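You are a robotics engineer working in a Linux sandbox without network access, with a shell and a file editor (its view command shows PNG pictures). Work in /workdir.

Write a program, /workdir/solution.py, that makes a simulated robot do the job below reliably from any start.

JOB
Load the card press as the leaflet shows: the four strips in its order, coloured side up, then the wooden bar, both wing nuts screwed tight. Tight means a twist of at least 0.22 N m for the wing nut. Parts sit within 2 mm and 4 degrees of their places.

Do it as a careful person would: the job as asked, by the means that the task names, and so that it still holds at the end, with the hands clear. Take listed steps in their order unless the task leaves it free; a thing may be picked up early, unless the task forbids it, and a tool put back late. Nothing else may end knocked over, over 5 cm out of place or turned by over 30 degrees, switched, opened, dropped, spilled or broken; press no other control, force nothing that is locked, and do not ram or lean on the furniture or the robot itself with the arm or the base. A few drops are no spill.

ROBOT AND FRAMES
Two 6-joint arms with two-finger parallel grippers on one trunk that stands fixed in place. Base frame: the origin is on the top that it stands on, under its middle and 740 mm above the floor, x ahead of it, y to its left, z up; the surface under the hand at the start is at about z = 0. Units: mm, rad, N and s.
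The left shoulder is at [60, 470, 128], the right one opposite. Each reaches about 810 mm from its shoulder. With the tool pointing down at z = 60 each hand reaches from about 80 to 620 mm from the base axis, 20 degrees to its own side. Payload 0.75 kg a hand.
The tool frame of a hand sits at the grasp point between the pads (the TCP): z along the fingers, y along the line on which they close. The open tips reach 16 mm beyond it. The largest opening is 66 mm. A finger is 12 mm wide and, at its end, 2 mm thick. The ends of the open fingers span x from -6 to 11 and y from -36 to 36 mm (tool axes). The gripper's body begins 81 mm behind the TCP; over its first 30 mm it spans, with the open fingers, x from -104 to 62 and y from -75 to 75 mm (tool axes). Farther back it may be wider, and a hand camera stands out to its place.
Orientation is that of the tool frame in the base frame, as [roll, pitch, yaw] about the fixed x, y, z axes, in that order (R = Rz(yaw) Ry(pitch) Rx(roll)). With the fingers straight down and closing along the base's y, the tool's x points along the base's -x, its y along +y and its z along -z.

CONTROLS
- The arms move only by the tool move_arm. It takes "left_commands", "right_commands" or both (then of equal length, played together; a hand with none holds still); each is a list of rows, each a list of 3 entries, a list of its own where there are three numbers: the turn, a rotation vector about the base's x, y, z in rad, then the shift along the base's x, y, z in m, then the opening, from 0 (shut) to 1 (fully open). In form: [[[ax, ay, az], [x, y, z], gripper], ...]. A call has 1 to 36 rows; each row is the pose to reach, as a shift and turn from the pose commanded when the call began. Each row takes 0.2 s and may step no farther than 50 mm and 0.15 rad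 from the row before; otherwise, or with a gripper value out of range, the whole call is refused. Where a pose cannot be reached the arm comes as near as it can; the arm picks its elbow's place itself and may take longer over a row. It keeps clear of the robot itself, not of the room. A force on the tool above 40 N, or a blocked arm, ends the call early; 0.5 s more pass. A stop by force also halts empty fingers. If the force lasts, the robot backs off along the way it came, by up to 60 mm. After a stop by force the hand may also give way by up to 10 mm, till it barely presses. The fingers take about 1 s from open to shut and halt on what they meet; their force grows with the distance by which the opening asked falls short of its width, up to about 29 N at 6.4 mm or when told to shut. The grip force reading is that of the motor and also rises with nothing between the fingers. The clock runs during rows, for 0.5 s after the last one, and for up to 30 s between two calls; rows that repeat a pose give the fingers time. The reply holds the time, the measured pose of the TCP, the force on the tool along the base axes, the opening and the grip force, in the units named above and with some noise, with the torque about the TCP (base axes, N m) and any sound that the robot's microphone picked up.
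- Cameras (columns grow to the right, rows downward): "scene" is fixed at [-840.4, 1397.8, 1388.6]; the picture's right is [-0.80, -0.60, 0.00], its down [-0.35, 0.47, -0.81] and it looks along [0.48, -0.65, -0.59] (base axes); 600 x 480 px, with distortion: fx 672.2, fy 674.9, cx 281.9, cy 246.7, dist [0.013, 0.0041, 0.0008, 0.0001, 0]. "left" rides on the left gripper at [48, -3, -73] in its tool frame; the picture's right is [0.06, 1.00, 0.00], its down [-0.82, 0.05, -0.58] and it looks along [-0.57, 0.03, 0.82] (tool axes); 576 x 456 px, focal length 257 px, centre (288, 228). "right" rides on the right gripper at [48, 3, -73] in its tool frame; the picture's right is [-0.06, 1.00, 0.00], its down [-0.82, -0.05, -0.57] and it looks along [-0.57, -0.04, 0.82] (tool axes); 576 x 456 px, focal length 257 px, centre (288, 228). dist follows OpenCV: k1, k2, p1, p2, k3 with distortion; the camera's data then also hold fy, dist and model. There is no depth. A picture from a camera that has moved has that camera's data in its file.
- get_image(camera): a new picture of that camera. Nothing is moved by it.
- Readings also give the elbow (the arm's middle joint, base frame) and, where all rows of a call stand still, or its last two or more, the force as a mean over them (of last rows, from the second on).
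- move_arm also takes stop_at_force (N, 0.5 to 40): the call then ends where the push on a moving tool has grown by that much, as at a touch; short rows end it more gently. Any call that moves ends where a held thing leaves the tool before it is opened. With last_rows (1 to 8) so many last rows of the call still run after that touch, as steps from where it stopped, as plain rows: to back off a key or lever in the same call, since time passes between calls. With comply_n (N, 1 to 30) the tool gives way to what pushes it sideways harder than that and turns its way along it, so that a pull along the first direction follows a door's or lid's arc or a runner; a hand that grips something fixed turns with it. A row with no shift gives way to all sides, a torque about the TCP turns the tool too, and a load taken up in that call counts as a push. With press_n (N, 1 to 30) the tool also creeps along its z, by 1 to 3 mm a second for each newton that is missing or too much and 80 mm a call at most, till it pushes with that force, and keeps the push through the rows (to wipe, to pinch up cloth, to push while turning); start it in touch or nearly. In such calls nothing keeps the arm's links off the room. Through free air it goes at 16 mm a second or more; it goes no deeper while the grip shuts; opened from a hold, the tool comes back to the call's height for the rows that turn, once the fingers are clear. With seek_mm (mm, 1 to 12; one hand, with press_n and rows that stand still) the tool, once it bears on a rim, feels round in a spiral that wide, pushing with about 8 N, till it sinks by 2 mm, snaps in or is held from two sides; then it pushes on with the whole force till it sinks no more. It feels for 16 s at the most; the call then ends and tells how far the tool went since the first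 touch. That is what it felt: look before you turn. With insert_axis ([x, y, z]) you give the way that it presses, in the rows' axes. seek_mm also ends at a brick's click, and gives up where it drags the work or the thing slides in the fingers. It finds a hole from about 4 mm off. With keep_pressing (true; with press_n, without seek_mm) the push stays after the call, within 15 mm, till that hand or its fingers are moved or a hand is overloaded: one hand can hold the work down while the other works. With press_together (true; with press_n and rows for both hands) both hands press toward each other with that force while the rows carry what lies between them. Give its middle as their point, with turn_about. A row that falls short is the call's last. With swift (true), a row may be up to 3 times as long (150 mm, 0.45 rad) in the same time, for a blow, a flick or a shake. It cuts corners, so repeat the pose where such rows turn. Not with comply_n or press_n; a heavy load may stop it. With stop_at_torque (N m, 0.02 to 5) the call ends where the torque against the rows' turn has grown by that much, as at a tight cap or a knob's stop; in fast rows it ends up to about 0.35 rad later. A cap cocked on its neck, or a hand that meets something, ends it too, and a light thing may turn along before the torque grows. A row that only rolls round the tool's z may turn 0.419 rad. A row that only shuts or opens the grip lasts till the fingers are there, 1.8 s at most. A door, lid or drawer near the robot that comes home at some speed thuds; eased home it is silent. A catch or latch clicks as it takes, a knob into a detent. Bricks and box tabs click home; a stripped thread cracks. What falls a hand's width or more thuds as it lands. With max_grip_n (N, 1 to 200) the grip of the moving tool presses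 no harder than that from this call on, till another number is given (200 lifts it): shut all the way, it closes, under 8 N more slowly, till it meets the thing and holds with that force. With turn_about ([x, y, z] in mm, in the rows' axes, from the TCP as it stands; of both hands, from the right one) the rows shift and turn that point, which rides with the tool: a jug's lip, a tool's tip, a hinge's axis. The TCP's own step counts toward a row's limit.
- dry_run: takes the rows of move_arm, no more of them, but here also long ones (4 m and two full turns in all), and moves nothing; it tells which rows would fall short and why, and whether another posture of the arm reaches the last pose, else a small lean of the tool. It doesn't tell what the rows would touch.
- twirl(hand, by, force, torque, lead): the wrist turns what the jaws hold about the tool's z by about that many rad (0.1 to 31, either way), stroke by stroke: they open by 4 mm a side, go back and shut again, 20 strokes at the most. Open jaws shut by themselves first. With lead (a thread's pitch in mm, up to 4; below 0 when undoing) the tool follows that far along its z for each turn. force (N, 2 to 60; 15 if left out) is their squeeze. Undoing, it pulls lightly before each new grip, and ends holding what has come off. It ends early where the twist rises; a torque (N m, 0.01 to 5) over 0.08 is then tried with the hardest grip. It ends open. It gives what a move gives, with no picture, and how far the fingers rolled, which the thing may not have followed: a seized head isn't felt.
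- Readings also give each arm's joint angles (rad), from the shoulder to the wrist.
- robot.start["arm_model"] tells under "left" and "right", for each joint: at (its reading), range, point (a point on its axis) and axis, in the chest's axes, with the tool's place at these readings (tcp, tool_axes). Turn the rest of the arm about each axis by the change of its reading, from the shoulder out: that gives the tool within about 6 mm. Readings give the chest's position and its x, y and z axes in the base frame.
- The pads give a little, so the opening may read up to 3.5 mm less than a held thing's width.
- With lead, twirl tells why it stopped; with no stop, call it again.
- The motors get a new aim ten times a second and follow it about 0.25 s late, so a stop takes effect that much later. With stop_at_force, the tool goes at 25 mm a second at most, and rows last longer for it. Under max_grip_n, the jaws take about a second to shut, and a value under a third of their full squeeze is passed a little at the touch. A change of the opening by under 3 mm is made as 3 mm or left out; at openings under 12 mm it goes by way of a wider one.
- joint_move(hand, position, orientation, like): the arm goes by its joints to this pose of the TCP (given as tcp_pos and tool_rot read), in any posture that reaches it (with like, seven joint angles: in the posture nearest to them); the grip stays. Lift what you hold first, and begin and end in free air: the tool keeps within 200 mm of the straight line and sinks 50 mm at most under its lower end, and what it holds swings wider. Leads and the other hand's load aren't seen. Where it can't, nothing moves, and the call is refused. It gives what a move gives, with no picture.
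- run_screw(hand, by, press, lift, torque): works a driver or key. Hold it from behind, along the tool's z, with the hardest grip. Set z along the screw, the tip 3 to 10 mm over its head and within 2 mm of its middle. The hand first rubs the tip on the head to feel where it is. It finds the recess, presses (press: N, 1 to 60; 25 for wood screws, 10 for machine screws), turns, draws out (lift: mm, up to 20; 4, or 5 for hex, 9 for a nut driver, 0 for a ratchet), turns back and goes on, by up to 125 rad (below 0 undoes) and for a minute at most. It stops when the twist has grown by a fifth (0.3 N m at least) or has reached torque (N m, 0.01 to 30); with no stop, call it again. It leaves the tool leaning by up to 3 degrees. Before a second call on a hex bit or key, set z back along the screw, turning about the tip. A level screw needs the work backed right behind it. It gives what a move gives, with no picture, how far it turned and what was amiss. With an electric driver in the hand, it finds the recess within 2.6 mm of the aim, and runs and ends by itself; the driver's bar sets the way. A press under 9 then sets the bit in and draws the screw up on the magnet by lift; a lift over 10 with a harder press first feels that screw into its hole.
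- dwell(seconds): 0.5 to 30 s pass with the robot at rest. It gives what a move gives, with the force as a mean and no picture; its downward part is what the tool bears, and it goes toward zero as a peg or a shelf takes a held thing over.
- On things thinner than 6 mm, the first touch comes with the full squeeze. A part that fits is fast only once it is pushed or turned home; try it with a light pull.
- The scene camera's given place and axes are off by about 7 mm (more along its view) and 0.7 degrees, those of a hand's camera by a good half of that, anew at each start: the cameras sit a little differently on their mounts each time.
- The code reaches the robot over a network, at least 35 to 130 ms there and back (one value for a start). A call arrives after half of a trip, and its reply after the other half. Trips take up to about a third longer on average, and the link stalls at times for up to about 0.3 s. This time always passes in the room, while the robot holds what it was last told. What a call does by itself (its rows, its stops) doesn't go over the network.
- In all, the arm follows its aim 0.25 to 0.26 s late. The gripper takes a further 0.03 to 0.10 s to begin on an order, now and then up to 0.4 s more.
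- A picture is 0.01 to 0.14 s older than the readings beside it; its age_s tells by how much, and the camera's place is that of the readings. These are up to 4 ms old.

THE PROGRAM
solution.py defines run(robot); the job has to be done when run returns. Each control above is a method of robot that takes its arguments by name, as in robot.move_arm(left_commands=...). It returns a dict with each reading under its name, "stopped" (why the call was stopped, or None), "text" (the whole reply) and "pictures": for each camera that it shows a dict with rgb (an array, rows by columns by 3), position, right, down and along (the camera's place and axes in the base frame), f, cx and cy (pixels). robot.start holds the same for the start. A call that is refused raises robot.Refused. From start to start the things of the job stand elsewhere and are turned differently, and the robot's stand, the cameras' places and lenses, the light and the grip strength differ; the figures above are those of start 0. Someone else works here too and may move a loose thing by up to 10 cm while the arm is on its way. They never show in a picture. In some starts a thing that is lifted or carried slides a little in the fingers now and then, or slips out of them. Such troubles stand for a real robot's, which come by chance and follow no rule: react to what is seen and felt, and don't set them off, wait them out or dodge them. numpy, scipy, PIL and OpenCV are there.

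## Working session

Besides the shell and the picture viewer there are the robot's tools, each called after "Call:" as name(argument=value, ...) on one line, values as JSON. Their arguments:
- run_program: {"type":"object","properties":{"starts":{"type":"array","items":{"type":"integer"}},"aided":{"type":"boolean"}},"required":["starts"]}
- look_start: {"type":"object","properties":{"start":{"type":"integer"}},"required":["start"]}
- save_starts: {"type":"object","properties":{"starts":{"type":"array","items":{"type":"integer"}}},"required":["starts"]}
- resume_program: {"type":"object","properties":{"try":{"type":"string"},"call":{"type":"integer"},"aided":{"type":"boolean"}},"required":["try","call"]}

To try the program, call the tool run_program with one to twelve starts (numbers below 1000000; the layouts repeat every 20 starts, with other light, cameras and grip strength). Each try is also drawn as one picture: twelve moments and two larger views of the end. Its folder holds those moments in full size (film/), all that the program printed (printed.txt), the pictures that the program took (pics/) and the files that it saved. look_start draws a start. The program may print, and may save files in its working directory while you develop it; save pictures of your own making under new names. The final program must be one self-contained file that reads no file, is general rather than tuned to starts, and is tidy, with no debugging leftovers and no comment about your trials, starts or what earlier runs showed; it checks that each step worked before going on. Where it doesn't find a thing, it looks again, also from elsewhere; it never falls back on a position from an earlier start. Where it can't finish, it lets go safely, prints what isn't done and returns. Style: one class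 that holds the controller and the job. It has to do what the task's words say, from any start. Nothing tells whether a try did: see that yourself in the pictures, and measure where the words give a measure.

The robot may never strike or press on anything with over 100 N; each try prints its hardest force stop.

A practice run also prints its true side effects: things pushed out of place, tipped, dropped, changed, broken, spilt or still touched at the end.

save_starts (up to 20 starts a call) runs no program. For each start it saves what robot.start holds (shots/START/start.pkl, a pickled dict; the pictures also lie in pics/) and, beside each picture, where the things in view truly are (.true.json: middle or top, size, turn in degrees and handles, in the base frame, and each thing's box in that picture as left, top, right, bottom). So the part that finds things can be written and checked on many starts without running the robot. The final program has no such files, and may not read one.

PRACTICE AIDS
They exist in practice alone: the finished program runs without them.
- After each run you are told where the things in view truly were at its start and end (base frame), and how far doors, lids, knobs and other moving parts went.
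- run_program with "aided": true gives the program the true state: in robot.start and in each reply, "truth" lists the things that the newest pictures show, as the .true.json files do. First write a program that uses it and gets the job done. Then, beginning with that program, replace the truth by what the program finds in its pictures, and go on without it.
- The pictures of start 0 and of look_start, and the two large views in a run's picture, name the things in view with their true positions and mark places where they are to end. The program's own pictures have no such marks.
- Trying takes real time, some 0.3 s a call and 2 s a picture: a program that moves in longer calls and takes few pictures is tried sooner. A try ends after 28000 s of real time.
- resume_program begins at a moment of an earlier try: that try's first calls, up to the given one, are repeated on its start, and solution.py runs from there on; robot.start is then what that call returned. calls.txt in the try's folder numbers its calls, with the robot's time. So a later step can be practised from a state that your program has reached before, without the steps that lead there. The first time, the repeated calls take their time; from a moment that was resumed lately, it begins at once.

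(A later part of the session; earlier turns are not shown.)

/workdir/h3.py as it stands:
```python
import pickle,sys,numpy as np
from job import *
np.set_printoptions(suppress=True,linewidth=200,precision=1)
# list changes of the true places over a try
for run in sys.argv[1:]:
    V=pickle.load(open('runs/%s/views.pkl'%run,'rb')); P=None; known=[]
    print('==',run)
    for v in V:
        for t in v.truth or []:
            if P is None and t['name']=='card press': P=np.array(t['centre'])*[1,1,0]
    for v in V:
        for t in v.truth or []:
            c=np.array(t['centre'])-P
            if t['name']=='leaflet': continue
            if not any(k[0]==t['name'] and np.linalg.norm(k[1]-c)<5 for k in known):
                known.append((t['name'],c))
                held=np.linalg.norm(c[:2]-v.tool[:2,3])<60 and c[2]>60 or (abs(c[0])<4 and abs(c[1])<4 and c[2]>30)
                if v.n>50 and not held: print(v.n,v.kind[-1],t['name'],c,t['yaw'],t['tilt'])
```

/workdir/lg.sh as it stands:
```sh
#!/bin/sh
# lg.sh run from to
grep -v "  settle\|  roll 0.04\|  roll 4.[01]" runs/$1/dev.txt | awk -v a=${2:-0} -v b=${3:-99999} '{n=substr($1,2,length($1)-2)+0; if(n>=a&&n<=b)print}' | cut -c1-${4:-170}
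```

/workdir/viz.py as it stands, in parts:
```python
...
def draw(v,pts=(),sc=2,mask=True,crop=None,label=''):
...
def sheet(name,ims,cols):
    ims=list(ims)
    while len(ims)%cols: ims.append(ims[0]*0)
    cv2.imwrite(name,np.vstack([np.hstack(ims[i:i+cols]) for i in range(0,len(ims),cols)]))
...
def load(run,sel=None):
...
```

```bash
cd /workdir; cat > h4.py <<'E'
from viz import *
ims=[]
for a in sys.argv[1:]:
    run,ns=a.split(':'); ns=[int(n) for n in ns.split(',')]
    for v in load(run,lambda v:v.n in ns): ims.append(draw(v,[],1,False,label='%s %d %s'%(run[-2:],v.n,v.kind[-1])))
sheet('v/a.png',ims,3)
E
cat > h5.py <<'E'
import pickle,sys
V=pickle.load(open('runs/%s/views.pkl'%sys.argv[1],'rb'))
print([(v.n,v.kind[-1]) for v in V if int(sys.argv[2])<=v.n<=int(sys.argv[3])])
E
python3 h5.py 028_start29 165 225; python3 h5.py 028_start23 76 90;  python3 h5.py 028_start23 150 241; python3 h5.py 028_start22 98 112; ./lg.sh 028_start29 167 186; ./lg.sh 028_start23 150 241 | grep holes; ./lg.sh 028_start23 760 770 250;  ./lg.sh 028_start22 180 225; ./lg.sh 028_start28 | grep -B3 TROUBLE
```

```text
[(167, 'stacked'), (173, 'pick_slab'), (176, 'pick_slab'), (180, 'held_slab'), (186, '<genexpr>'), (188, '<genexpr>'), (190, '<genexpr>'), (192, '<genexpr>'), (194, '<genexpr>'), (196, '<genexpr>'), (198, '<genexpr>'), (200, '<genexpr>'), (202, '<genexpr>'), (204, '<genexpr>'), (206, '<genexpr>'), (208, '<genexpr>'), (212, '<genexpr>'), (214, '<genexpr>'), (216, '<genexpr>'), (218, '<genexpr>'), (222, 'pick_slab')]
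[(76, 'stacked'), (81, 'pick_slab'), (86, '<genexpr>'), (89, 'pick_slab')]
[(151, 'held_slab'), (153, 'held_slab'), (158, 'held_slab'), (160, 'held_slab'), (165, 'held_slab'), (167, 'held_slab'), (172, 'held_slab'), (174, 'held_slab'), (176, 'held_slab'), (179, 'stacked'), (185, 'pick_slab'), (188, 'pick_slab'), (201, '<genexpr>'), (204, 'pick_slab'), (206, 'pick_slab'), (210, 'held_slab'), (212, 'held_slab'), (217, 'held_slab'), (219, 'held_slab'), (225, '<genexpr>'), (227, '<genexpr>'), (229, '<genexpr>'), (234, 'pick_slab'), (237, '<genexpr>'), (239, '<genexpr>'), (241, '<genexpr>')]
[(100, 'held_slab'), (102, 'held_slab'), (104, 'held_slab'), (110, '<genexpr>')]
[167] black stacked True
[167] mark load_slab the bar t= None
[167] located wood [-187.5  258.4   15.4][-2.3 -3.5 89.6]
[180] TROUBLE the bar lies askew in the fingers
[181] TEXT ['stopped in row 1 (left hand): the held thing left the tool; the commanded pose is now the measured one']
[183] mark load_slab the bar t= 382.4
[151]   left holes [-16.1 321.3  88.8 -17.9 161.3  87.5] slip [ 0.6 -0.2  0.2] [-0.1  0.3  1.1] F [-0.3  0.5 -2.1] 49.5
[153]   left holes [  0.4  81.6  93.7  -0.2 -78.4  94.5] slip [-1.4 -0.1  0. ] [ 0.2 -0.  -0.2] F [-2.4  4.3 -0.8] 49.5
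[158]   left holes [  0.2  79.1  71.4   0.4 -80.8  74.7] slip [-0.1 -0.5 -0. ] [-0.1  0.  -0.6] F [-0.5  0.3 -0.2] 49.5
[160]   left holes [ -1.6  81.   86.6  -1.3 -79.   89.7] slip [-0.1 -0.9  0. ] [-0.1 -0.  -0.4] F [-0.8 -0.3 -2.1] 49.5
[165]   left holes [  0.6  78.8  69.3   0.6 -81.2  74.4] slip [ 0.3 -1.3 -0. ] [ 0.   0.  -1.1] F [-0.1 -1.  -0.1] 49.5
[167]   left holes [ -0.8  79.1  90.6  -0.4 -80.8  83.7] slip [-0.4  3.6 -0.3] [-0.6  0.2  3. ] F [ 0.4 -0.8 -0.7] 49.5
[172]   left holes [  0.5  79.1  71.7   0.5 -80.9  71.5] slip [-0.5  0.8  0. ] [ 0.6 -0.   0.3] F [ 0.5 -0.8  0.6] 49.5
[174]   left holes [ -0.3  79.7  50.4  -1.  -80.3  50.7] slip [0.1 0.2 0. ] [ 0.  -0.   0.4] F [-1.8  2.1  0.4] 49.5
[176]   left holes [  0.7  78.7  47.4   0.3 -81.3  48.4] slip [-0.2  0.   0. ] [ 0. -0.  0.] F [-0.2 -0.6  0.1] 49.5
[210]   right holes [  63.7 -322.7   90.5   71.1 -162.9   87.8] slip [1.3 0.7 0.9] [ 0.8 -5.5 -0.7] F [-1.3 -0.5 -1.6] 49.5
[212]   right holes [  0.  -81.5  94.7  -0.3  78.5  95.9] slip [-0.1 -0.2 -0. ] [ 0.2 -0.2  0.5] F [-2.3 -3.9 -0.4] 49.5
[217]   right holes [ -0.8 -79.5  71.1  -0.5  80.5  71.9] slip [-0.4 -0.1  0. ] [-0.3  0.  -0.1] F [-0.9 -0.9 -0.2] 49.5
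[764] pinch right miss [ 0.2  0.1 -0.4] [ 0.1 -0.1 -0.4] F [0.2 0.  1.1] open 8.7 18.2 
[769] TROUBLE the wing nut could not be set down
[180] TEXT ['stopped in row 5 (left hand): the held thing left the tool; the commanded pose is now the measured one']
[180] TROUBLE the left hand was stopped: stopped in row 5 (left hand): the held thing left the tool; the commanded pose is now the measured one
[184] TEXT ['stopped in row 9 (left hand): the force on the tool passed its limit at 46 N (the readings are from after the stop); the commanded pose is now the measured o
[186] mark load_slab the bar t= 425.6
[204] located wood [-187.9  179.9   16.3][-2.5 -3.6 96.6]
[214]   left holes [-265.4  173.7   80.7 -106.7  190.6   92.3] slip [ 0.  -0.2  0.7] [-0.5  0.4  0.5] F [ 0.   0.5 -2.3] 41.4
[216]   left holes [  2.2  86.3  85.4   4.6 -73.6  80.6] slip [-0.1  0.1  0. ] [ 0.1 -0.  -0. ] F [-3.   2.  -1.1] 41.4
[220]  feel 1.4 miss [ -0.7  -0.3 -10.3] [ 0.  -0.1 -0.3] F [ 0.1 -0.7 -3.2] open 41.4 22.7 
[221]   left holes [ -0.5  79.7  66.6  -0.8 -80.3  67.8] slip [-1.  -0.4 -0.2] [ 0.1  0.2 -0.5] F [ 0.1 -0.7 -3.2] 41.4
[223]   left holes [ -1.1  79.8  49.9  -1.  -80.2  50.4] slip [ 1.  -0.2 -0.1] [ 0.  -0.   0.1] F [ 0.2 -0.3 -1.7] 41.4
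[76] red stacked True
[76] mark load_slab the white strip t= None
[76] located white [ 74.4 239.8  21.6][ 0. -3.  0.]
[81] TROUBLE the white strip is not where it was seen
--
[168] black stacked True
[168] mark load_slab the bar t= None
[168] located wood [-181.1  220.4   18.1][ -1.6  -4.5 117.5]
[177] TROUBLE the bar is not where it was seen
--
[406] sightings ['0.86 [-174. -300.]', '0.50 [ -23. -190.]', '0.45 [-42. 358.]', '0.39 [-18. 132.]', '0.33 [-131. -360.]', '0.32 [-142.  356.]']
[439] sightings ['0.79 [-173. -304.]', '0.62 [-20. 176.]', '0.45 [  15. -157.]']
[448]  fit_nut 0.27 [-14.  180.4  15.7] yaw 90 tilt 98 roll 7 span 179 truth [  0. -80.  76.] yaw -52 tilt 0 z [66.0, 86.0]
[448] TROUBLE no loose wing nut was found
```

```bash
cd /workdir; python3 h4.py 028_start29:176,180,186 028_start23:81,219,234 028_start22:102,104 028_start28:177
```

```text
(no output)
```

View /workdir/v/a.png

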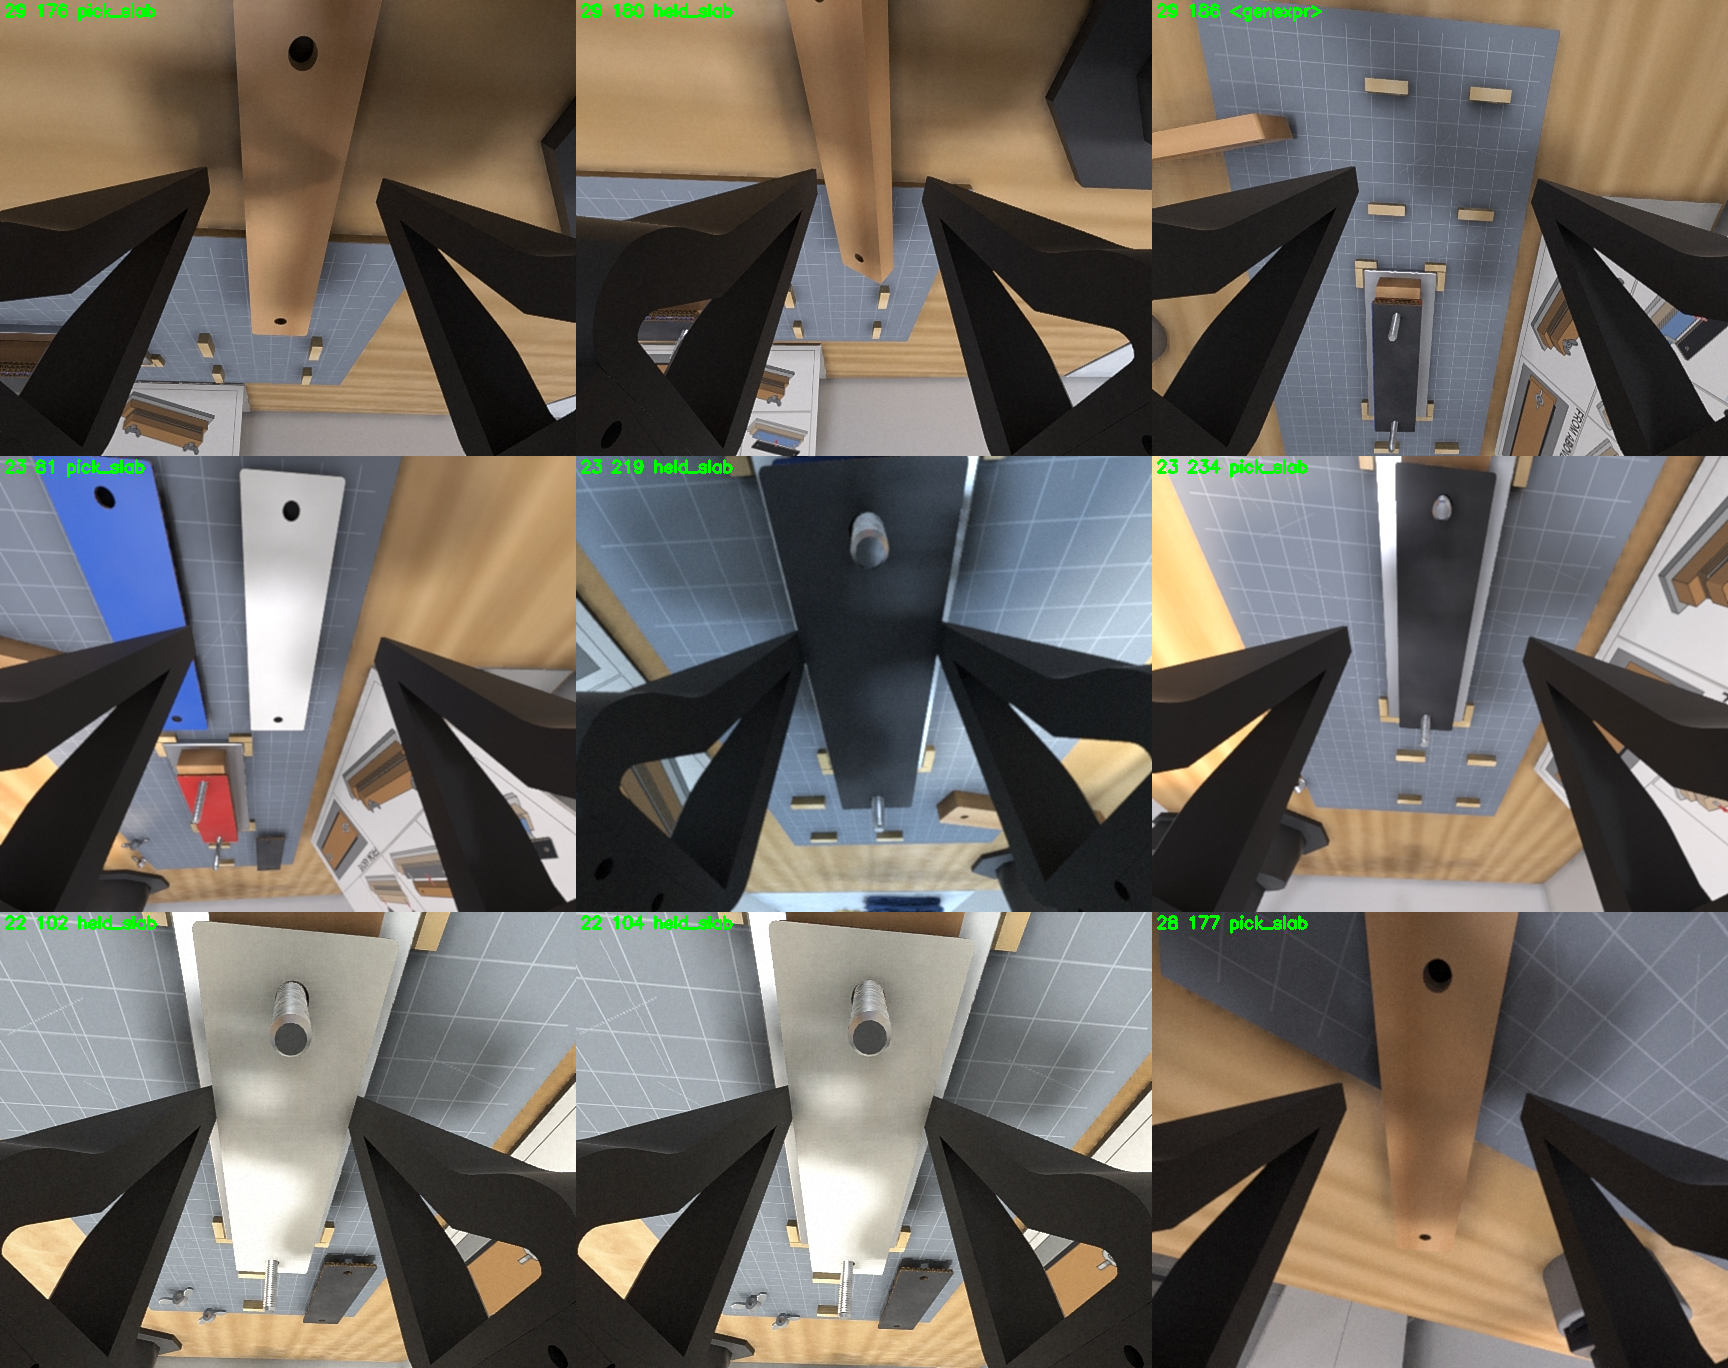

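```bash
cd /workdir; cat > h6.py <<'E'
import pickle,sys,numpy as np
L=pickle.load(open('runs/%s/log.pkl'%sys.argv[1],'rb')); arm=sys.argv[4]
for n,name,kw,r in L:
    if int(sys.argv[2])<=n<=int(sys.argv[3]):
        rows=kw.get(arm+'_commands',[])
        print(n,name,len(rows),r.get(arm+'_tcp_pos'),r.get(arm+'_wrist_force'),r.get(arm+'_opening'),r.get(arm+'_gripper_force'),r.get('time_s'),(r.get('stopped') or '')[:70], [l[:150] for l in r['text'].split('\n') if 'sound' in l or 'heard' in l or 'reach' in l])
E
python3 h6.py 028_start21 445 450 right; python3 h6.py 028_start23 764 770 right; python3 h6.py 028_start29 178 183 left;  python3 h6.py 028_start22 178 184 left; ./lg.sh 028_start21 0 330 | grep -B3 -A3 TROUBLE; ./lg.sh 028_start28 400 512 230| grep -v "on_stud"; python3 h3.py 028_start21 | head -20
```

```text
445 move_arm 3 [229.4, -297.8, 27.1] [0.8, 0.6, 11.0] 8.8 15.7 1023.7  []
446 move_arm 5 [225.0, -298.1, 100.4] [0.3, 0.0, -2.1] 8.4 15.0 1025.3  []
447 move_arm 25 [245.7, 146.5, 64.2] [-0.5, -3.1, 0.6] 8.8 13.4 1031.1  []
448 move_arm 17 [246.2, 147.4, 21.5] [-0.8, -0.7, 1.3] 8.4 13.0 1035.1  []
449 move_arm 14 [260.7, 144.1, 24.7] [0.6, 3.1, -0.8] 8.8 13.2 1038.5  []
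450 move_arm 13 [261.1, 143.8, 25.6] [-0.1, 0.8, -0.2] 8.8 13.4 1041.8  []
764 move_arm 3 [244.8, -116.8, 28.9] [0.2, 0.0, 1.1] 8.7 18.2 1660.2  []
765 move_arm 5 [243.5, -102.4, 100.8] [0.1, -0.1, -2.0] 8.7 18.4 1661.8  []
766 move_arm 17 [224.7, 97.9, 23.6] [2.0, -7.0, 9.0] 9.0 12.6 1665.9  []
767 move_arm 17 [224.3, 106.2, 23.4] [-1.1, -10.2, 30.9] 8.7 16.5 1669.9  []
768 move_arm 15 [224.5, 122.1, 22.7] [-1.3, -12.0, 27.0] 8.7 16.2 1673.5  []
769 move_arm 13 [224.6, 124.9, 22.7] [-0.3, -6.9, 23.6] 8.7 16.1 1676.8  []
770 move_arm 6 [215.2, 127.6, 61.1] [-0.7, -1.1, -1.0] 8.7 16.4 1678.6  []
178 move_arm 3 [94.7, 244.0, 25.1] [-0.2, -2.2, -0.7] 41.3 23.7 377.4  []
179 move_arm 5 [96.6, 244.0, 105.7] [0.3, -0.2, -1.4] 39.0 0.1 378.9  []
180 get_image 0 None None None None None  []
181 move_arm 2 [97.4, 243.6, 110.0] [0.0, -0.6, -1.0] 0.0 25.3 380.1 stopped in row 1 (left hand): the held thing left the tool; the comman []
182 move_arm 3 [97.3, 243.6, 110.2] [-0.5, -0.3, 1.0] 16.0 0.0 381.5  []
183 move_arm 2 [97.2, 244.7, 124.1] [-0.5, -0.6, -1.4] 16.0 0.1 382.4  []
178 move_arm 13 [108.6, 264.4, 25.6] [-0.2, 0.2, 0.2] 63.3 0.1 409.7  []
179 move_arm 3 [108.3, 264.5, 25.6] [0.1, 0.3, 1.1] 41.4 22.1 411.7  []
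180 move_arm 5 [110.1, 265.1, 103.6] [0.0, -0.8, -1.8] 16.8 0.0 413.1 stopped in row 5 (left hand): the held thing left the tool; the comman []
181 move_arm 3 [110.6, 266.9, 124.8] [-0.1, 0.8, -2.5] 0.0 26.2 414.2  []
182 move_arm 4 [108.9, 262.4, 88.0] [0.6, 0.4, 2.2] 0.0 25.4 415.6  []
183 move_arm 17 [107.3, 265.6, 41.5] [-1.1, 0.6, 0.5] 0.0 25.7 419.6  []
184 move_arm 16 [107.6, 262.7, 38.3] [-0.3, 0.1, 4.5] 0.0 25.8 421.9 stopped in row 9 (left hand): the force on the tool passed its limit a []
[102] mark load_slab the blue strip t= None
[102] located blue [-14.8 240.2  20. ][-0.1  0.3 -0. ]
[115] TEXT ['stopped in row 5 (left hand): the held thing left the tool; the commanded pose is now the measured one']
[115] TROUBLE the left hand was stopped: stopped in row 5 (left hand): the held thing left the tool; the commanded pose is now the measured one
[121] mark load_slab the blue strip t= 260.4
[125] located blue [-23.2 243.3  19.9][-0.2  0.4  0.2]
[134]   left holes [-22.9 322.3  92.8 -26.1 162.4  92.5] slip [ 0.6 -0.1  1.1] [-0.8  1.   0.3] F [-0.4 -0.3 -1.8] 49.6
[406] sightings ['0.86 [-174. -300.]', '0.50 [ -23. -190.]', '0.45 [-42. 358.]', '0.39 [-18. 132.]', '0.33 [-131. -360.]', '0.32 [-142.  356.]']
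[439] sightings ['0.79 [-173. -304.]', '0.62 [-20. 176.]', '0.45 [  15. -157.]']
[448]  fit_nut 0.27 [-14.  180.4  15.7] yaw 90 tilt 98 roll 7 span 179 truth [  0. -80.  76.] yaw -52 tilt 0 z [66.0, 86.0]
[448] TROUBLE no loose wing nut was found
[450] mark fasten left t= 1049.8
[471] sightings ['0.89 [-175. -297.]', '0.45 [-41. 357.]', '0.36 [-16. 130.]', '0.33 [-141.  356.]', '0.33 [-138. -360.]']
[479]  fit_nut 0.73 [-180.1 -301.9   10.3] yaw -127 tilt 118 roll 17 span -45 truth [-180. -302.    9.] yaw -44 tilt 118 z [-6.0, 25.0]
[480] not allowed right hand would fall short: row 5, 6, 7, 8, 9, 10, 11, 12, 13, 14 (row 5: the arm would meet the robot's body; short by 6.0 mm and 0.122 rad; no clear posture reaches the last pose from here; it does
[481] not allowed right hand would fall short: row 10, 11, 12, 13, 14 (row 10: the arm would meet the robot's body; short by 9.0 mm and 0.0 rad; no clear posture reaches the last pose from here; it does with the tool t
[483] plan [-115.  -70.    8.] 330.0 4.2s
[487]  recheck 0.70 [ 0.1 -0.1 -0.9]
[493] pinch right miss [ 0.1 -0.5  0.5] [-0.1 -0.  -0. ] F [0.6 0.1 0.1] open 8.5 22.4 
[502] set_down miss [-0.8  2.2  4.1] [ 0.8 -0.3  0. ] F [-1.5 -3.3 12.3] open 8.5 21.6 
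== 028_start21
125 <genexpr> card strip [-23. 243.  20.] -90.0 0
275 close_views wing nut [-139.    1.   18.] 95.0 0
311 close_views wing nut [-140.  -73.   18.] 110.0 0
463 close_views card strip [-32. 173.  37.] -92.0 0
463 close_views card strip [-33. 174.  43.] -92.0 0
463 close_views press bar [-32. 175.  57.] 88.0 0
463 close_views wing nut [-35.  94.  76.] 138.0 0
463 close_views wing nut [-112.   91.   18.] 73.0 0
463 close_views press board [-52. 174.   9.] -92.0 0
463 close_views card press [-32. 174.  43.] -92.0 0
646 nut_on_stud wing nut [-109.   87.   18.] 116.0 0
1023 nut_on_stud wing nut [21. 94. 16.] -82.0 90
1059 nut_on_stud card strip [-24. 134.  37.] -92.0 0
1059 nut_on_stud card strip [-25. 135.  43.] -92.0 0
1059 nut_on_stud press bar [-24. 135.  57.] 88.0 0
1059 nut_on_stud wing nut [29. 56. 16.] -82.0 90
1059 nut_on_stud card press [-25. 134.  43.] -92.0 0
1059 nut_on_stud press board [-45. 135.   9.] -92.0 0
```

```bash
cd /workdir; cat > h7.py <<'E'
import pickle,sys,numpy as np
np.set_printoptions(suppress=True,linewidth=200,precision=2)
for run,n0 in (('028_start21',447),('028_start23',766),('028_start26',363)):
    L={l[0]:l for l in pickle.load(open('runs/%s/log.pkl'%run,'rb'))}
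    a,b=L[n0-1][3],L[n0][3]
    print(run,a['right_joint angles'],b['right_joint angles'],L[n0+1][3]['right_joint angles'])
    rows=L[n0][2]['right_commands']
    print(np.array([np.array(a['right_tcp_pos'])+1000*np.array(r[1]) for r in rows[::2]]+[np.array(a['right_tcp_pos'])+1000*np.array(rows[-1][1])]).round().T)
    print(b['text'][:600])
E
python3 h7.py; python3 - <<'E'
import pickle
s=pickle.load(open('/workdir/shots/3/start.pkl','rb')); print(s['arm_model']['right']['range'])
E
```

```text
028_start21 [0.162, -0.281, 0.0, 2.552, 0.895, 1.159, -0.808] [1.468, 0.782, 0.0, 1.171, -1.005, 0.803, -0.049] [1.468, 0.853, 0.0, 1.189, -1.091, 0.756, 0.065]
[[ 231.  248.  269.  292.  315.  336.  350.  355.  349.  328.  294.  251.  244.  244.]
 [-296. -289. -277. -258. -230. -192. -146.  -91.  -32.   31.   93.  143.  150.  150.]
 [  94.   83.   72.   63.   56.   52.   50.   50.   53.   58.   64.   70.   71.   71.]]
time_s: 1031.1
left_tcp_pos: [289.5, 466.3, 236.9]
left_tool_rot: [-3.108, 0.024, 3.077]
left_wrist_force: [0.7, -0.1, 0.0]
left_ft_torque: [0.02, 0.01, -0.01]
left_opening: 66.0
left_gripper_force: 0.1
left_joint angles: [-0.016, -0.443, 0.0, 1.974, 0.035, 1.59, -0.08]
left_elbow: [-15.0, 469.0, 425.1]
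right_tcp_pos: [245.7, 146.5, 64.2]
right_tool_rot: [-2.236, 0.04, -1.014]
right_wrist_force: [-0.5, -3.1, 0.6]
right_ft_torque: [-0.02, 0.01, -0.05]
right_opening: 8.8
right_gripper_force: 13.4
right_joint angles: [1.468, 0.782, 0.0, 1.171, -1.005, 0.803, -0.049]
right_elbow: [85.8, -217.9, 29
028_start23 [0.848, 0.199, 0.0, 1.859, 0.635, 1.093, -0.168] [1.492, 0.738, 0.0, 1.323, -0.897, 0.871, -0.344] [1.501, 0.749, 0.0, 1.333, -0.986, 0.836, -0.241]
[[242. 242. 245. 249. 251. 246. 233. 211. 208. 208.]
 [-98. -88. -73. -51. -21.  14.  56.  94.  99.  99.]
 [ 87.  62.  41.  25.  13.   7.   4.   5.   5.   5.]]
time_s: 1665.9
left_tcp_pos: [284.5, 471.5, 231.3]
left_tool_rot: [3.126, 0.018, -3.107]
left_wrist_force: [0.7, 0.2, 0.7]
left_ft_torque: [0.02, -0.02, 0.03]
left_opening: 66.0
left_gripper_force: 0.0
left_joint angles: [0.007, -0.456, 0.0, 2.002, -0.016, 1.58, 0.04]
left_elbow: [-18.9, 470.9, 424.0]
right_tcp_pos: [224.7, 97.9, 23.6]
right_tool_rot: [-2.412, -0.239, -0.867]
right_wrist_force: [2.0, -7.0, 9.0]
right_ft_torque: [-0.04, -0.04, -0.05]
right_opening: 9.0
right_gripper_force: 12.6
right_joint angles: [1.492, 0.738, 0.0, 1.323, -0.897, 0.871, -0.344]
right_elbow: [78.9, -224.8, 310
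028_start26 [0.99, -0.258, 0.0, 2.311, 0.356, 1.237, 1.11] [1.236, 0.25, 0.0, 1.71, -0.164, 1.009, 0.337] [1.237, 0.22, 0.0, 1.665, -0.157, 1.11, 0.328]
[[ 141.  166.  188.  206.  218.  224.  224.  218.  204.  184.  158.  130.  125.  125.]
 [-232. -198. -160. -118.  -74.  -28.   18.   65.  109.  151.  190.  220.  224.  224.]
 [ 106.  105.  104.  103.  101.   99.   97.   95.   92.   88.   84.   79.   78.   78.]]
time_s: 813.4
left_tcp_pos: [288.7, 478.8, 230.5]
left_tool_rot: [3.098, 0.014, -3.054]
left_wrist_force: [0.0, 0.6, 0.1]
left_ft_torque: [-0.01, 0.01, -0.02]
left_opening: 66.0
left_gripper_force: 0.1
left_joint angles: [0.0, -0.438, 0.0, 1.991, -0.044, 1.58, 0.086]
left_elbow: [-12.9, 469.7, 424.9]
right_tcp_pos: [232.4, -58.9, 96.0]
right_tool_rot: [-3.053, 0.209, -2.159]
right_wrist_force: [2.1, 3.2, 1.1]
right_ft_torque: [0.02, -0.03, 0.07]
right_opening: 8.9
right_gripper_force: 19.9
right_joint angles: [1.236, 0.25, 0.0, 1.71, -0.164, 1.009, 0.337]
right_elbow: [102.9, -345.9, 404.2]
ri
[[-3.05433, 3.05433], [-1.81514, 1.22173], [0.0, 0.0], [0.03491, 3.10669], [-3.05433, 3.05433], [-1.8326, 2.19911], [-3.05433, 3.05433]]
```

```bash
cd /workdir; ls; wc -l src/*.py; cat build.sh; cat ed.py; cat full.py
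```

```text
__pycache__
build.sh
dev.py
ed.py
fake.py
fit0.pkl
full.py
g0.py
g1.py
g2.py
g3.py
g4.py
g5.py
g6.py
g7.py
h0.py
h1.py
h2.py
h3.py
h4.py
h5.py
h6.py
h7.py
job.py
k0.py
k1.py
k10.py
k11.py
k12.py
k13.py
k2.py
k3.py
k4.py
k5.py
k6.py
k7.py
k8.py
k9.py
lg.sh
mkviews.py
mont.py
mont2.py
mont3.py
old
p1.py
p2.py
pics
plot.py
runs
shots
solution.py
src
start0
t0.py
t1.py
t2.py
t3.py
t4.py
tab.py
v
viz.py
vv.py
  212 src/a_math.py
  134 src/b_grid.py
   24 src/c_press.py
   74 src/d_edges.py
  108 src/e_slab.py
  171 src/f_nut.py
   42 src/g_page.py
   25 src/l_const.py
  319 src/m_ctrl.py
  129 src/n_slab.py
  346 src/o_nut.py
 1584 total
#!/bin/sh
cd /workdir; cat src/[a-z]_*.py > job.py
def sub(f,a,b,n=1):
    s=open('/workdir/src/'+f).read(); assert a in s,(f,a); open('/workdir/src/'+f,'w').write(s.replace(a,b) if n==0 else s.replace(a,b,n))
def cut(f,a,b,new):
    s=open('/workdir/src/'+f).read(); i=s.index(a); k=len(s) if b is None else s.index(b,i); open('/workdir/src/'+f,'w').write(s[:i]+new+s[k:])
import sys; sys.path.insert(0,'/workdir')
from dev import *
def run(robot):
    j=Dev(robot)
    try: j.run(); j.say('END',j.robot.last.get('time_s'))
    finally: j.dump()
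```

```bash
cd /workdir; cat src/a_math.py src/l_const.py
```

```text
"""Loads the card press: four strips in the leaflet's order, the bar, two wing nuts.

All work is done in the press's frame (origin under its middle, y along it, z up from the
table). Each arm calibrates itself on the printed grid of the board. Units: mm, rad, N, s.
"""
from contextlib import suppress
from types import SimpleNamespace

import cv2
import numpy as np
from scipy import ndimage
from scipy.spatial.transform import Rotation

X, Y, Z = np.eye(3)
JOINTS = [0, 1, 3, 4, 5, 6]

BOARD_TOP = 8.0
BOARD_X, BOARD_Y = (-170.0, 130.0), (-350.0, 350.0)
GRID = 20.0
BLOCK_TOP = 36.0
STUD_Y, STUD_TOP, STUD_RADIUS = 80.0, 77.0, 4.0
STRIP = np.array([50.0, 190.0, 3.0])
BAR = np.array([42.0, 200.0, 18.0])
HOLE_RADIUS = 4.5
BLOCK = np.array([46.0, 216.0, 20.0])
BOSS_RADIUS, BOSS_HEIGHT = 8.0, 9.0
WING = [(7.8, 1.8), (16, 5.2), (20.3, 13.5), (20, 15), (18.3, 19), (16, 19.8), (12.2, 18.3), (7, 9)]
NUT_MIDDLE = np.array([0, 0, 10.0])
# Ways in which a nut comes to rest: the bore's tilt and the roll about it, in degrees.
NUT_ATTITUDES = [(0, 0), (90, 0), (90, 20), (90, -20), (106, 25), (106, -25), (122, 0), (136, 0)]
PAGE_WIDTH, PAGE_SLOPE, PAGE_FOOT = 420.0, np.radians(60), 5.0
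# The leaflet and the room behind it, as middle and half size in the page's frame.
PAGE_BOX = np.array([(0, 0, -300), (PAGE_WIDTH / 2 + 5, 400, 305)])
# Where the leaflet's steps 2 to 5 draw the strip that comes next, from the middle of its foot.
STEPS = np.array([(-50, 228, 0), (51, 228, 0), (152, 228, 0), (-151, 141, 0)], float)
# The printed colours as shares of the paper's.
INKS = {"black": (0.2, 0.2, 0.22), "blue": (0.23, 0.34, 0.64), "red": (0.7, 0.23, 0.23),
        "white": (0.92, 0.9, 0.86)}
FINGER_TIP = 16.0
FINGER = np.array([[6, 0, 16], [-6, 0, 16], [6, 2, 16], [-22, 6, -58], [22, 34, -50], [-22, 60, -58]], float)
FULL_OPENING = 66.0
# Points on the outside of the gripper: its fingers, rail, camera, motor and the wrist.
HAND = np.array([(x, side * y, z) for side in (-1, 1) for x, y, z in (
    (0, 12, -10), (0, 25, -45), (12, 75, -81), (-12, 75, -81), (12, 45, -81), (-12, 45, -81), (0, 75, -105),
    (62, 22, -75), (62, 22, -105), (-55, 30, -90), (-104, 30, -100), (-104, 0, -100), (-100, 30, -150),
    (-50, 35, -150), (40, 30, -150), (0, 40, -200))], float)
# What stands in the gripper's way. Boxes round the press and the strips' rests, as middle and
# half size; posts round the trunk and the arms' feet, as x, y, radius and height in the base frame.
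BOXES = np.array([[(0, 0, 0), (49, 124, 18)], [(0, 0, 0), (25, 108, 66)]]
                 + [[(0, y, 0), (21, 21, 87)] for y in (-STUD_Y, STUD_Y)]
                 + [[(x, y, 0), (18, 5, 18)] for x in (-15, 75) for y in (-295, -185, 185, 295)], float)
POSTS = np.array([(0, 0, 50, 60), (0, 0, 35, 120), (-25, 0, 35, 400), (60, 470, 68, 300), (60, -470, 68, 300),
                  (60, 470, 112, 12), (60, -470, 112, 12)], float)


# ---------------------------------------------------------------- frames

def turn(vector):
    return cv2.Rodrigues(np.asarray(vector, float))[0]


def frame(rotation=np.eye(3), place=(0, 0, 0)):
    pose = np.eye(4)
    pose[:3, :3], pose[:3, 3] = rotation, place
    return pose


def squared(matrix):
    """The rotation nearest to a rounded matrix."""
    left, _, right = np.linalg.svd(matrix)
    return left @ right


def inverse(pose):
    return frame(pose[:3, :3].T, -pose[:3, :3].T @ pose[:3, 3])


def carry(pose, points):
    return np.asarray(points, float) @ pose[:3, :3].T + pose[:3, 3]


def offset(start, end):
    """Turn and shift from one pose to another, along the outer axes."""
    spin = Rotation.from_matrix(end[:3, :3] @ start[:3, :3].T).as_rotvec()
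    return np.r_[spin, end[:3, 3] - start[:3, 3]]


def nudged(pose, step):
    return frame(turn(step[:3]) @ pose[:3, :3], pose[:3, 3] + step[3:])


def shifted(pose, shift):
    return frame(pose[:3, :3], pose[:3, 3] + shift)


def withdrawn(pose, by):
    return shifted(pose, -by * pose[:3, 2])


def downward(place, yaw, lean=0.0):
    """Fingers down, the camera on the side opposite to yaw; lean tips the hand off that side."""
    return frame(turn(yaw * Z) @ np.diag([-1.0, 1, -1]) @ turn(lean * Y), place)


def spread(angle, length):
    return np.diag([np.radians(angle) ** 2] * 3 + [length ** 2] * 3)


def unit(vectors):
    return vectors / np.maximum(np.linalg.norm(vectors, axis=-1, keepdims=True), 1e-12)


def wrapped(angle):
    return (angle + np.pi) % (2 * np.pi) - np.pi


# ---------------------------------------------------------------- arm kinematics

def chain(arm, joints):
    """The tool's pose as the robot reads it, with each joint's axis and a point on it."""
    link, axes, points = np.eye(4), [], []
    for axis, point, angle in zip(arm.axes, arm.points, joints - arm.zero):
        axes.append(link[:3, :3] @ axis)
        points.append(carry(link, point))
        rotation = turn(axis * angle)
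        link = link @ frame(rotation, point - rotation @ point)
    return link @ arm.tool, np.array(axes), np.array(points)


def jacobian(place, axes, points):
    return np.r_[axes.T, np.cross(axes, place - points).T]


def solve_joints(arm, pose, joints):
    """Joint angles near the given ones for a read pose, and the distance that is left."""
    scale = np.array([200.0] * 3 + [1.0] * 3)
    for _ in range(40):
        tool, axes, points = chain(arm, joints)
        miss = offset(tool, pose) * scale
        if np.abs(miss).max() < 0.01:
            break
        slope = jacobian(tool[:3, 3], axes, points) * scale[:, None]
        step = np.linalg.solve(slope.T @ slope + 25 * np.eye(6), slope.T @ miss)
        joints = joints + step / max(1.0, np.abs(step).max() / 0.5)
    return joints, np.linalg.norm(miss)


def read_joints(arm, reply):
    """Joint angles from the rounded readings, refined by the tool's pose."""
    joints = np.array(reply[arm.name + "_joint angles"])[JOINTS]
    pose = frame(Rotation.from_euler("xyz", reply[arm.name + "_tool_rot"]).as_matrix(),
                 reply[arm.name + "_tcp_pos"])
    tool, axes, points = chain(arm, joints)
    scale = np.array([1500.0] * 3 + [10.0] * 3)
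    slope = jacobian(tool[:3, 3], axes, points) * scale[:, None]
    return joints + np.linalg.solve(slope.T @ slope + 1500.0 ** 2 * np.eye(6),
                                    slope.T @ (offset(tool, pose) * scale))


def footing(arm):
    """From the arm's read frame to the press's. arm.errors holds, three numbers each, the
    foot's turn and shift, then six joint offsets, then the camera's turn and shift."""
    rotation = turn(arm.errors[:3])
    return frame(rotation, arm.points[0] - rotation @ arm.points[0] + arm.errors[3:6])


def true_tool(arm, joints):
    return footing(arm) @ chain(arm, joints + arm.errors[6:12])[0]


def true_mount(arm):
    return nudged(arm.mount, arm.errors[12:])


def true_camera(arm, joints):
    """The camera's pose in the press's frame, and how it depends on the arm's errors."""
    foot = footing(arm)
    tool, axes, points = chain(arm, joints + arm.errors[6:12])
    tool = foot @ tool
    camera = tool @ true_mount(arm)
    place = camera[:3, 3]
    slope = np.zeros((6, 18))
    slope[:, :3] = jacobian(place, np.eye(3), carry(foot, arm.points[0]))
    slope[3:, 3:6] = np.eye(3)
    slope[:, 6:12] = jacobian(place, axes @ foot[:3, :3].T, carry(foot, points))
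    slope[:3, 12:15] = slope[3:, 15:] = tool[:3, :3]
    return camera, slope


def calibrate(arm):
    """Fits the arm's errors to all the camera poses that were measured on the grid."""
    prior = np.diag(1 / np.r_[0.004, 0.004, 0.03, 100, 100, 2, [0.03] * 6, [0.008] * 3, [3] * 3] ** 2)
    for _ in range(3):
        normal, pull = prior.copy(), prior @ (arm.guess - arm.errors)
        for joints, seen, weight in arm.fixes:
            camera, slope = true_camera(arm, joints)
            miss = offset(camera, seen)
            weight = weight / (1 + miss @ weight @ miss / 30)
            normal += slope.T @ weight @ slope
            pull += slope.T @ weight @ miss
        arm.errors = arm.errors + np.linalg.solve(normal, pull)
    arm.doubt = np.linalg.inv(normal)


def weight_sag(arm, joints):
    """How far the joints come to rest off their aims, on average."""
    tool, axes, points = chain(arm, joints)
    levers = np.array([(points[2] - points[1]) / 300, (points[4] - points[2]) / 300, tool[:3, 2]])
    upper, fore, hand = (axes @ np.cross(Z, levers).T).T
    return np.array([0, 20 * upper[1] + 3 * fore[1] + 10 * hand[1], -13 * fore[2], 15 * hand[3],
                     9 * hand[4] + 27, 0]) / 1000


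DITHER = np.array([9, 20, -16, 5, 6, 10]) / 1000
TRAVEL = 130.0
GRIP_ASIDE = 40.0
BOSS_GRIP = 0.5
TIPPING = np.radians(54)
NUT_SCORE = 0.35
LEAD_IN = 4.0
FIRST_TURN = 4.8
# The opening at which the fingers straddle a nut's boss, how far they roll from there till
# they meet its wings, and the wrist's roll at the end of a stroke.
FORK, FORK_PLAY, STROKE_END = 24.0, 0.95, 2.05
TWIST = 0.42
ATTEMPTS = 8
SEARCH_RADII = (1.4, 1.8, 2.5, 1.8, 3.0)
# Places to look from, for the left arm and mirrored for the right: x, y, z, yaw, lean.
PRESS_VIEWS = [(-30, 100, 210, -0.2, 0.1), (0, 110, 160, -1.0, 0.0), (-90, 60, 240, 0.0, 0.0),
               (40, 170, 200, -1.0, -0.2), (-60, 180, 250, -0.3, 0.2), (-90, 0, 200, -0.6, -0.2)]
SURVEY = [(-40, 110, 160, -0.4, 0.1), (-20, 100, 150, -1.1, 0.0), (0, 110, 140, -1.7, -0.2),
          (-30, 260, 140, -2.1, 0.4), (-70, 200, 140, 1.4, 0.2)]
OVERVIEWS = [(-130, 60, 220, 0.0, 0.3), (-70, 250, 230, 0.0, 0.4), (30, 230, 190, -1.57, 0.25)]
NUT_VIEWS = [(10, 70, 190, -3.0, 0.1), (10, 250, 190, -3.0, 0.1), (-90, 190, 170, -3.0, 0.25),
             (-100, 230, 170, 1.57, 0.2)]
LEAFLET_VIEWS = [(-50, 40, 190, 0.0, -0.6), (-10, 110, 170, -0.2, -0.7), (-30, 120, 170, 0.3, -0.6)]
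```

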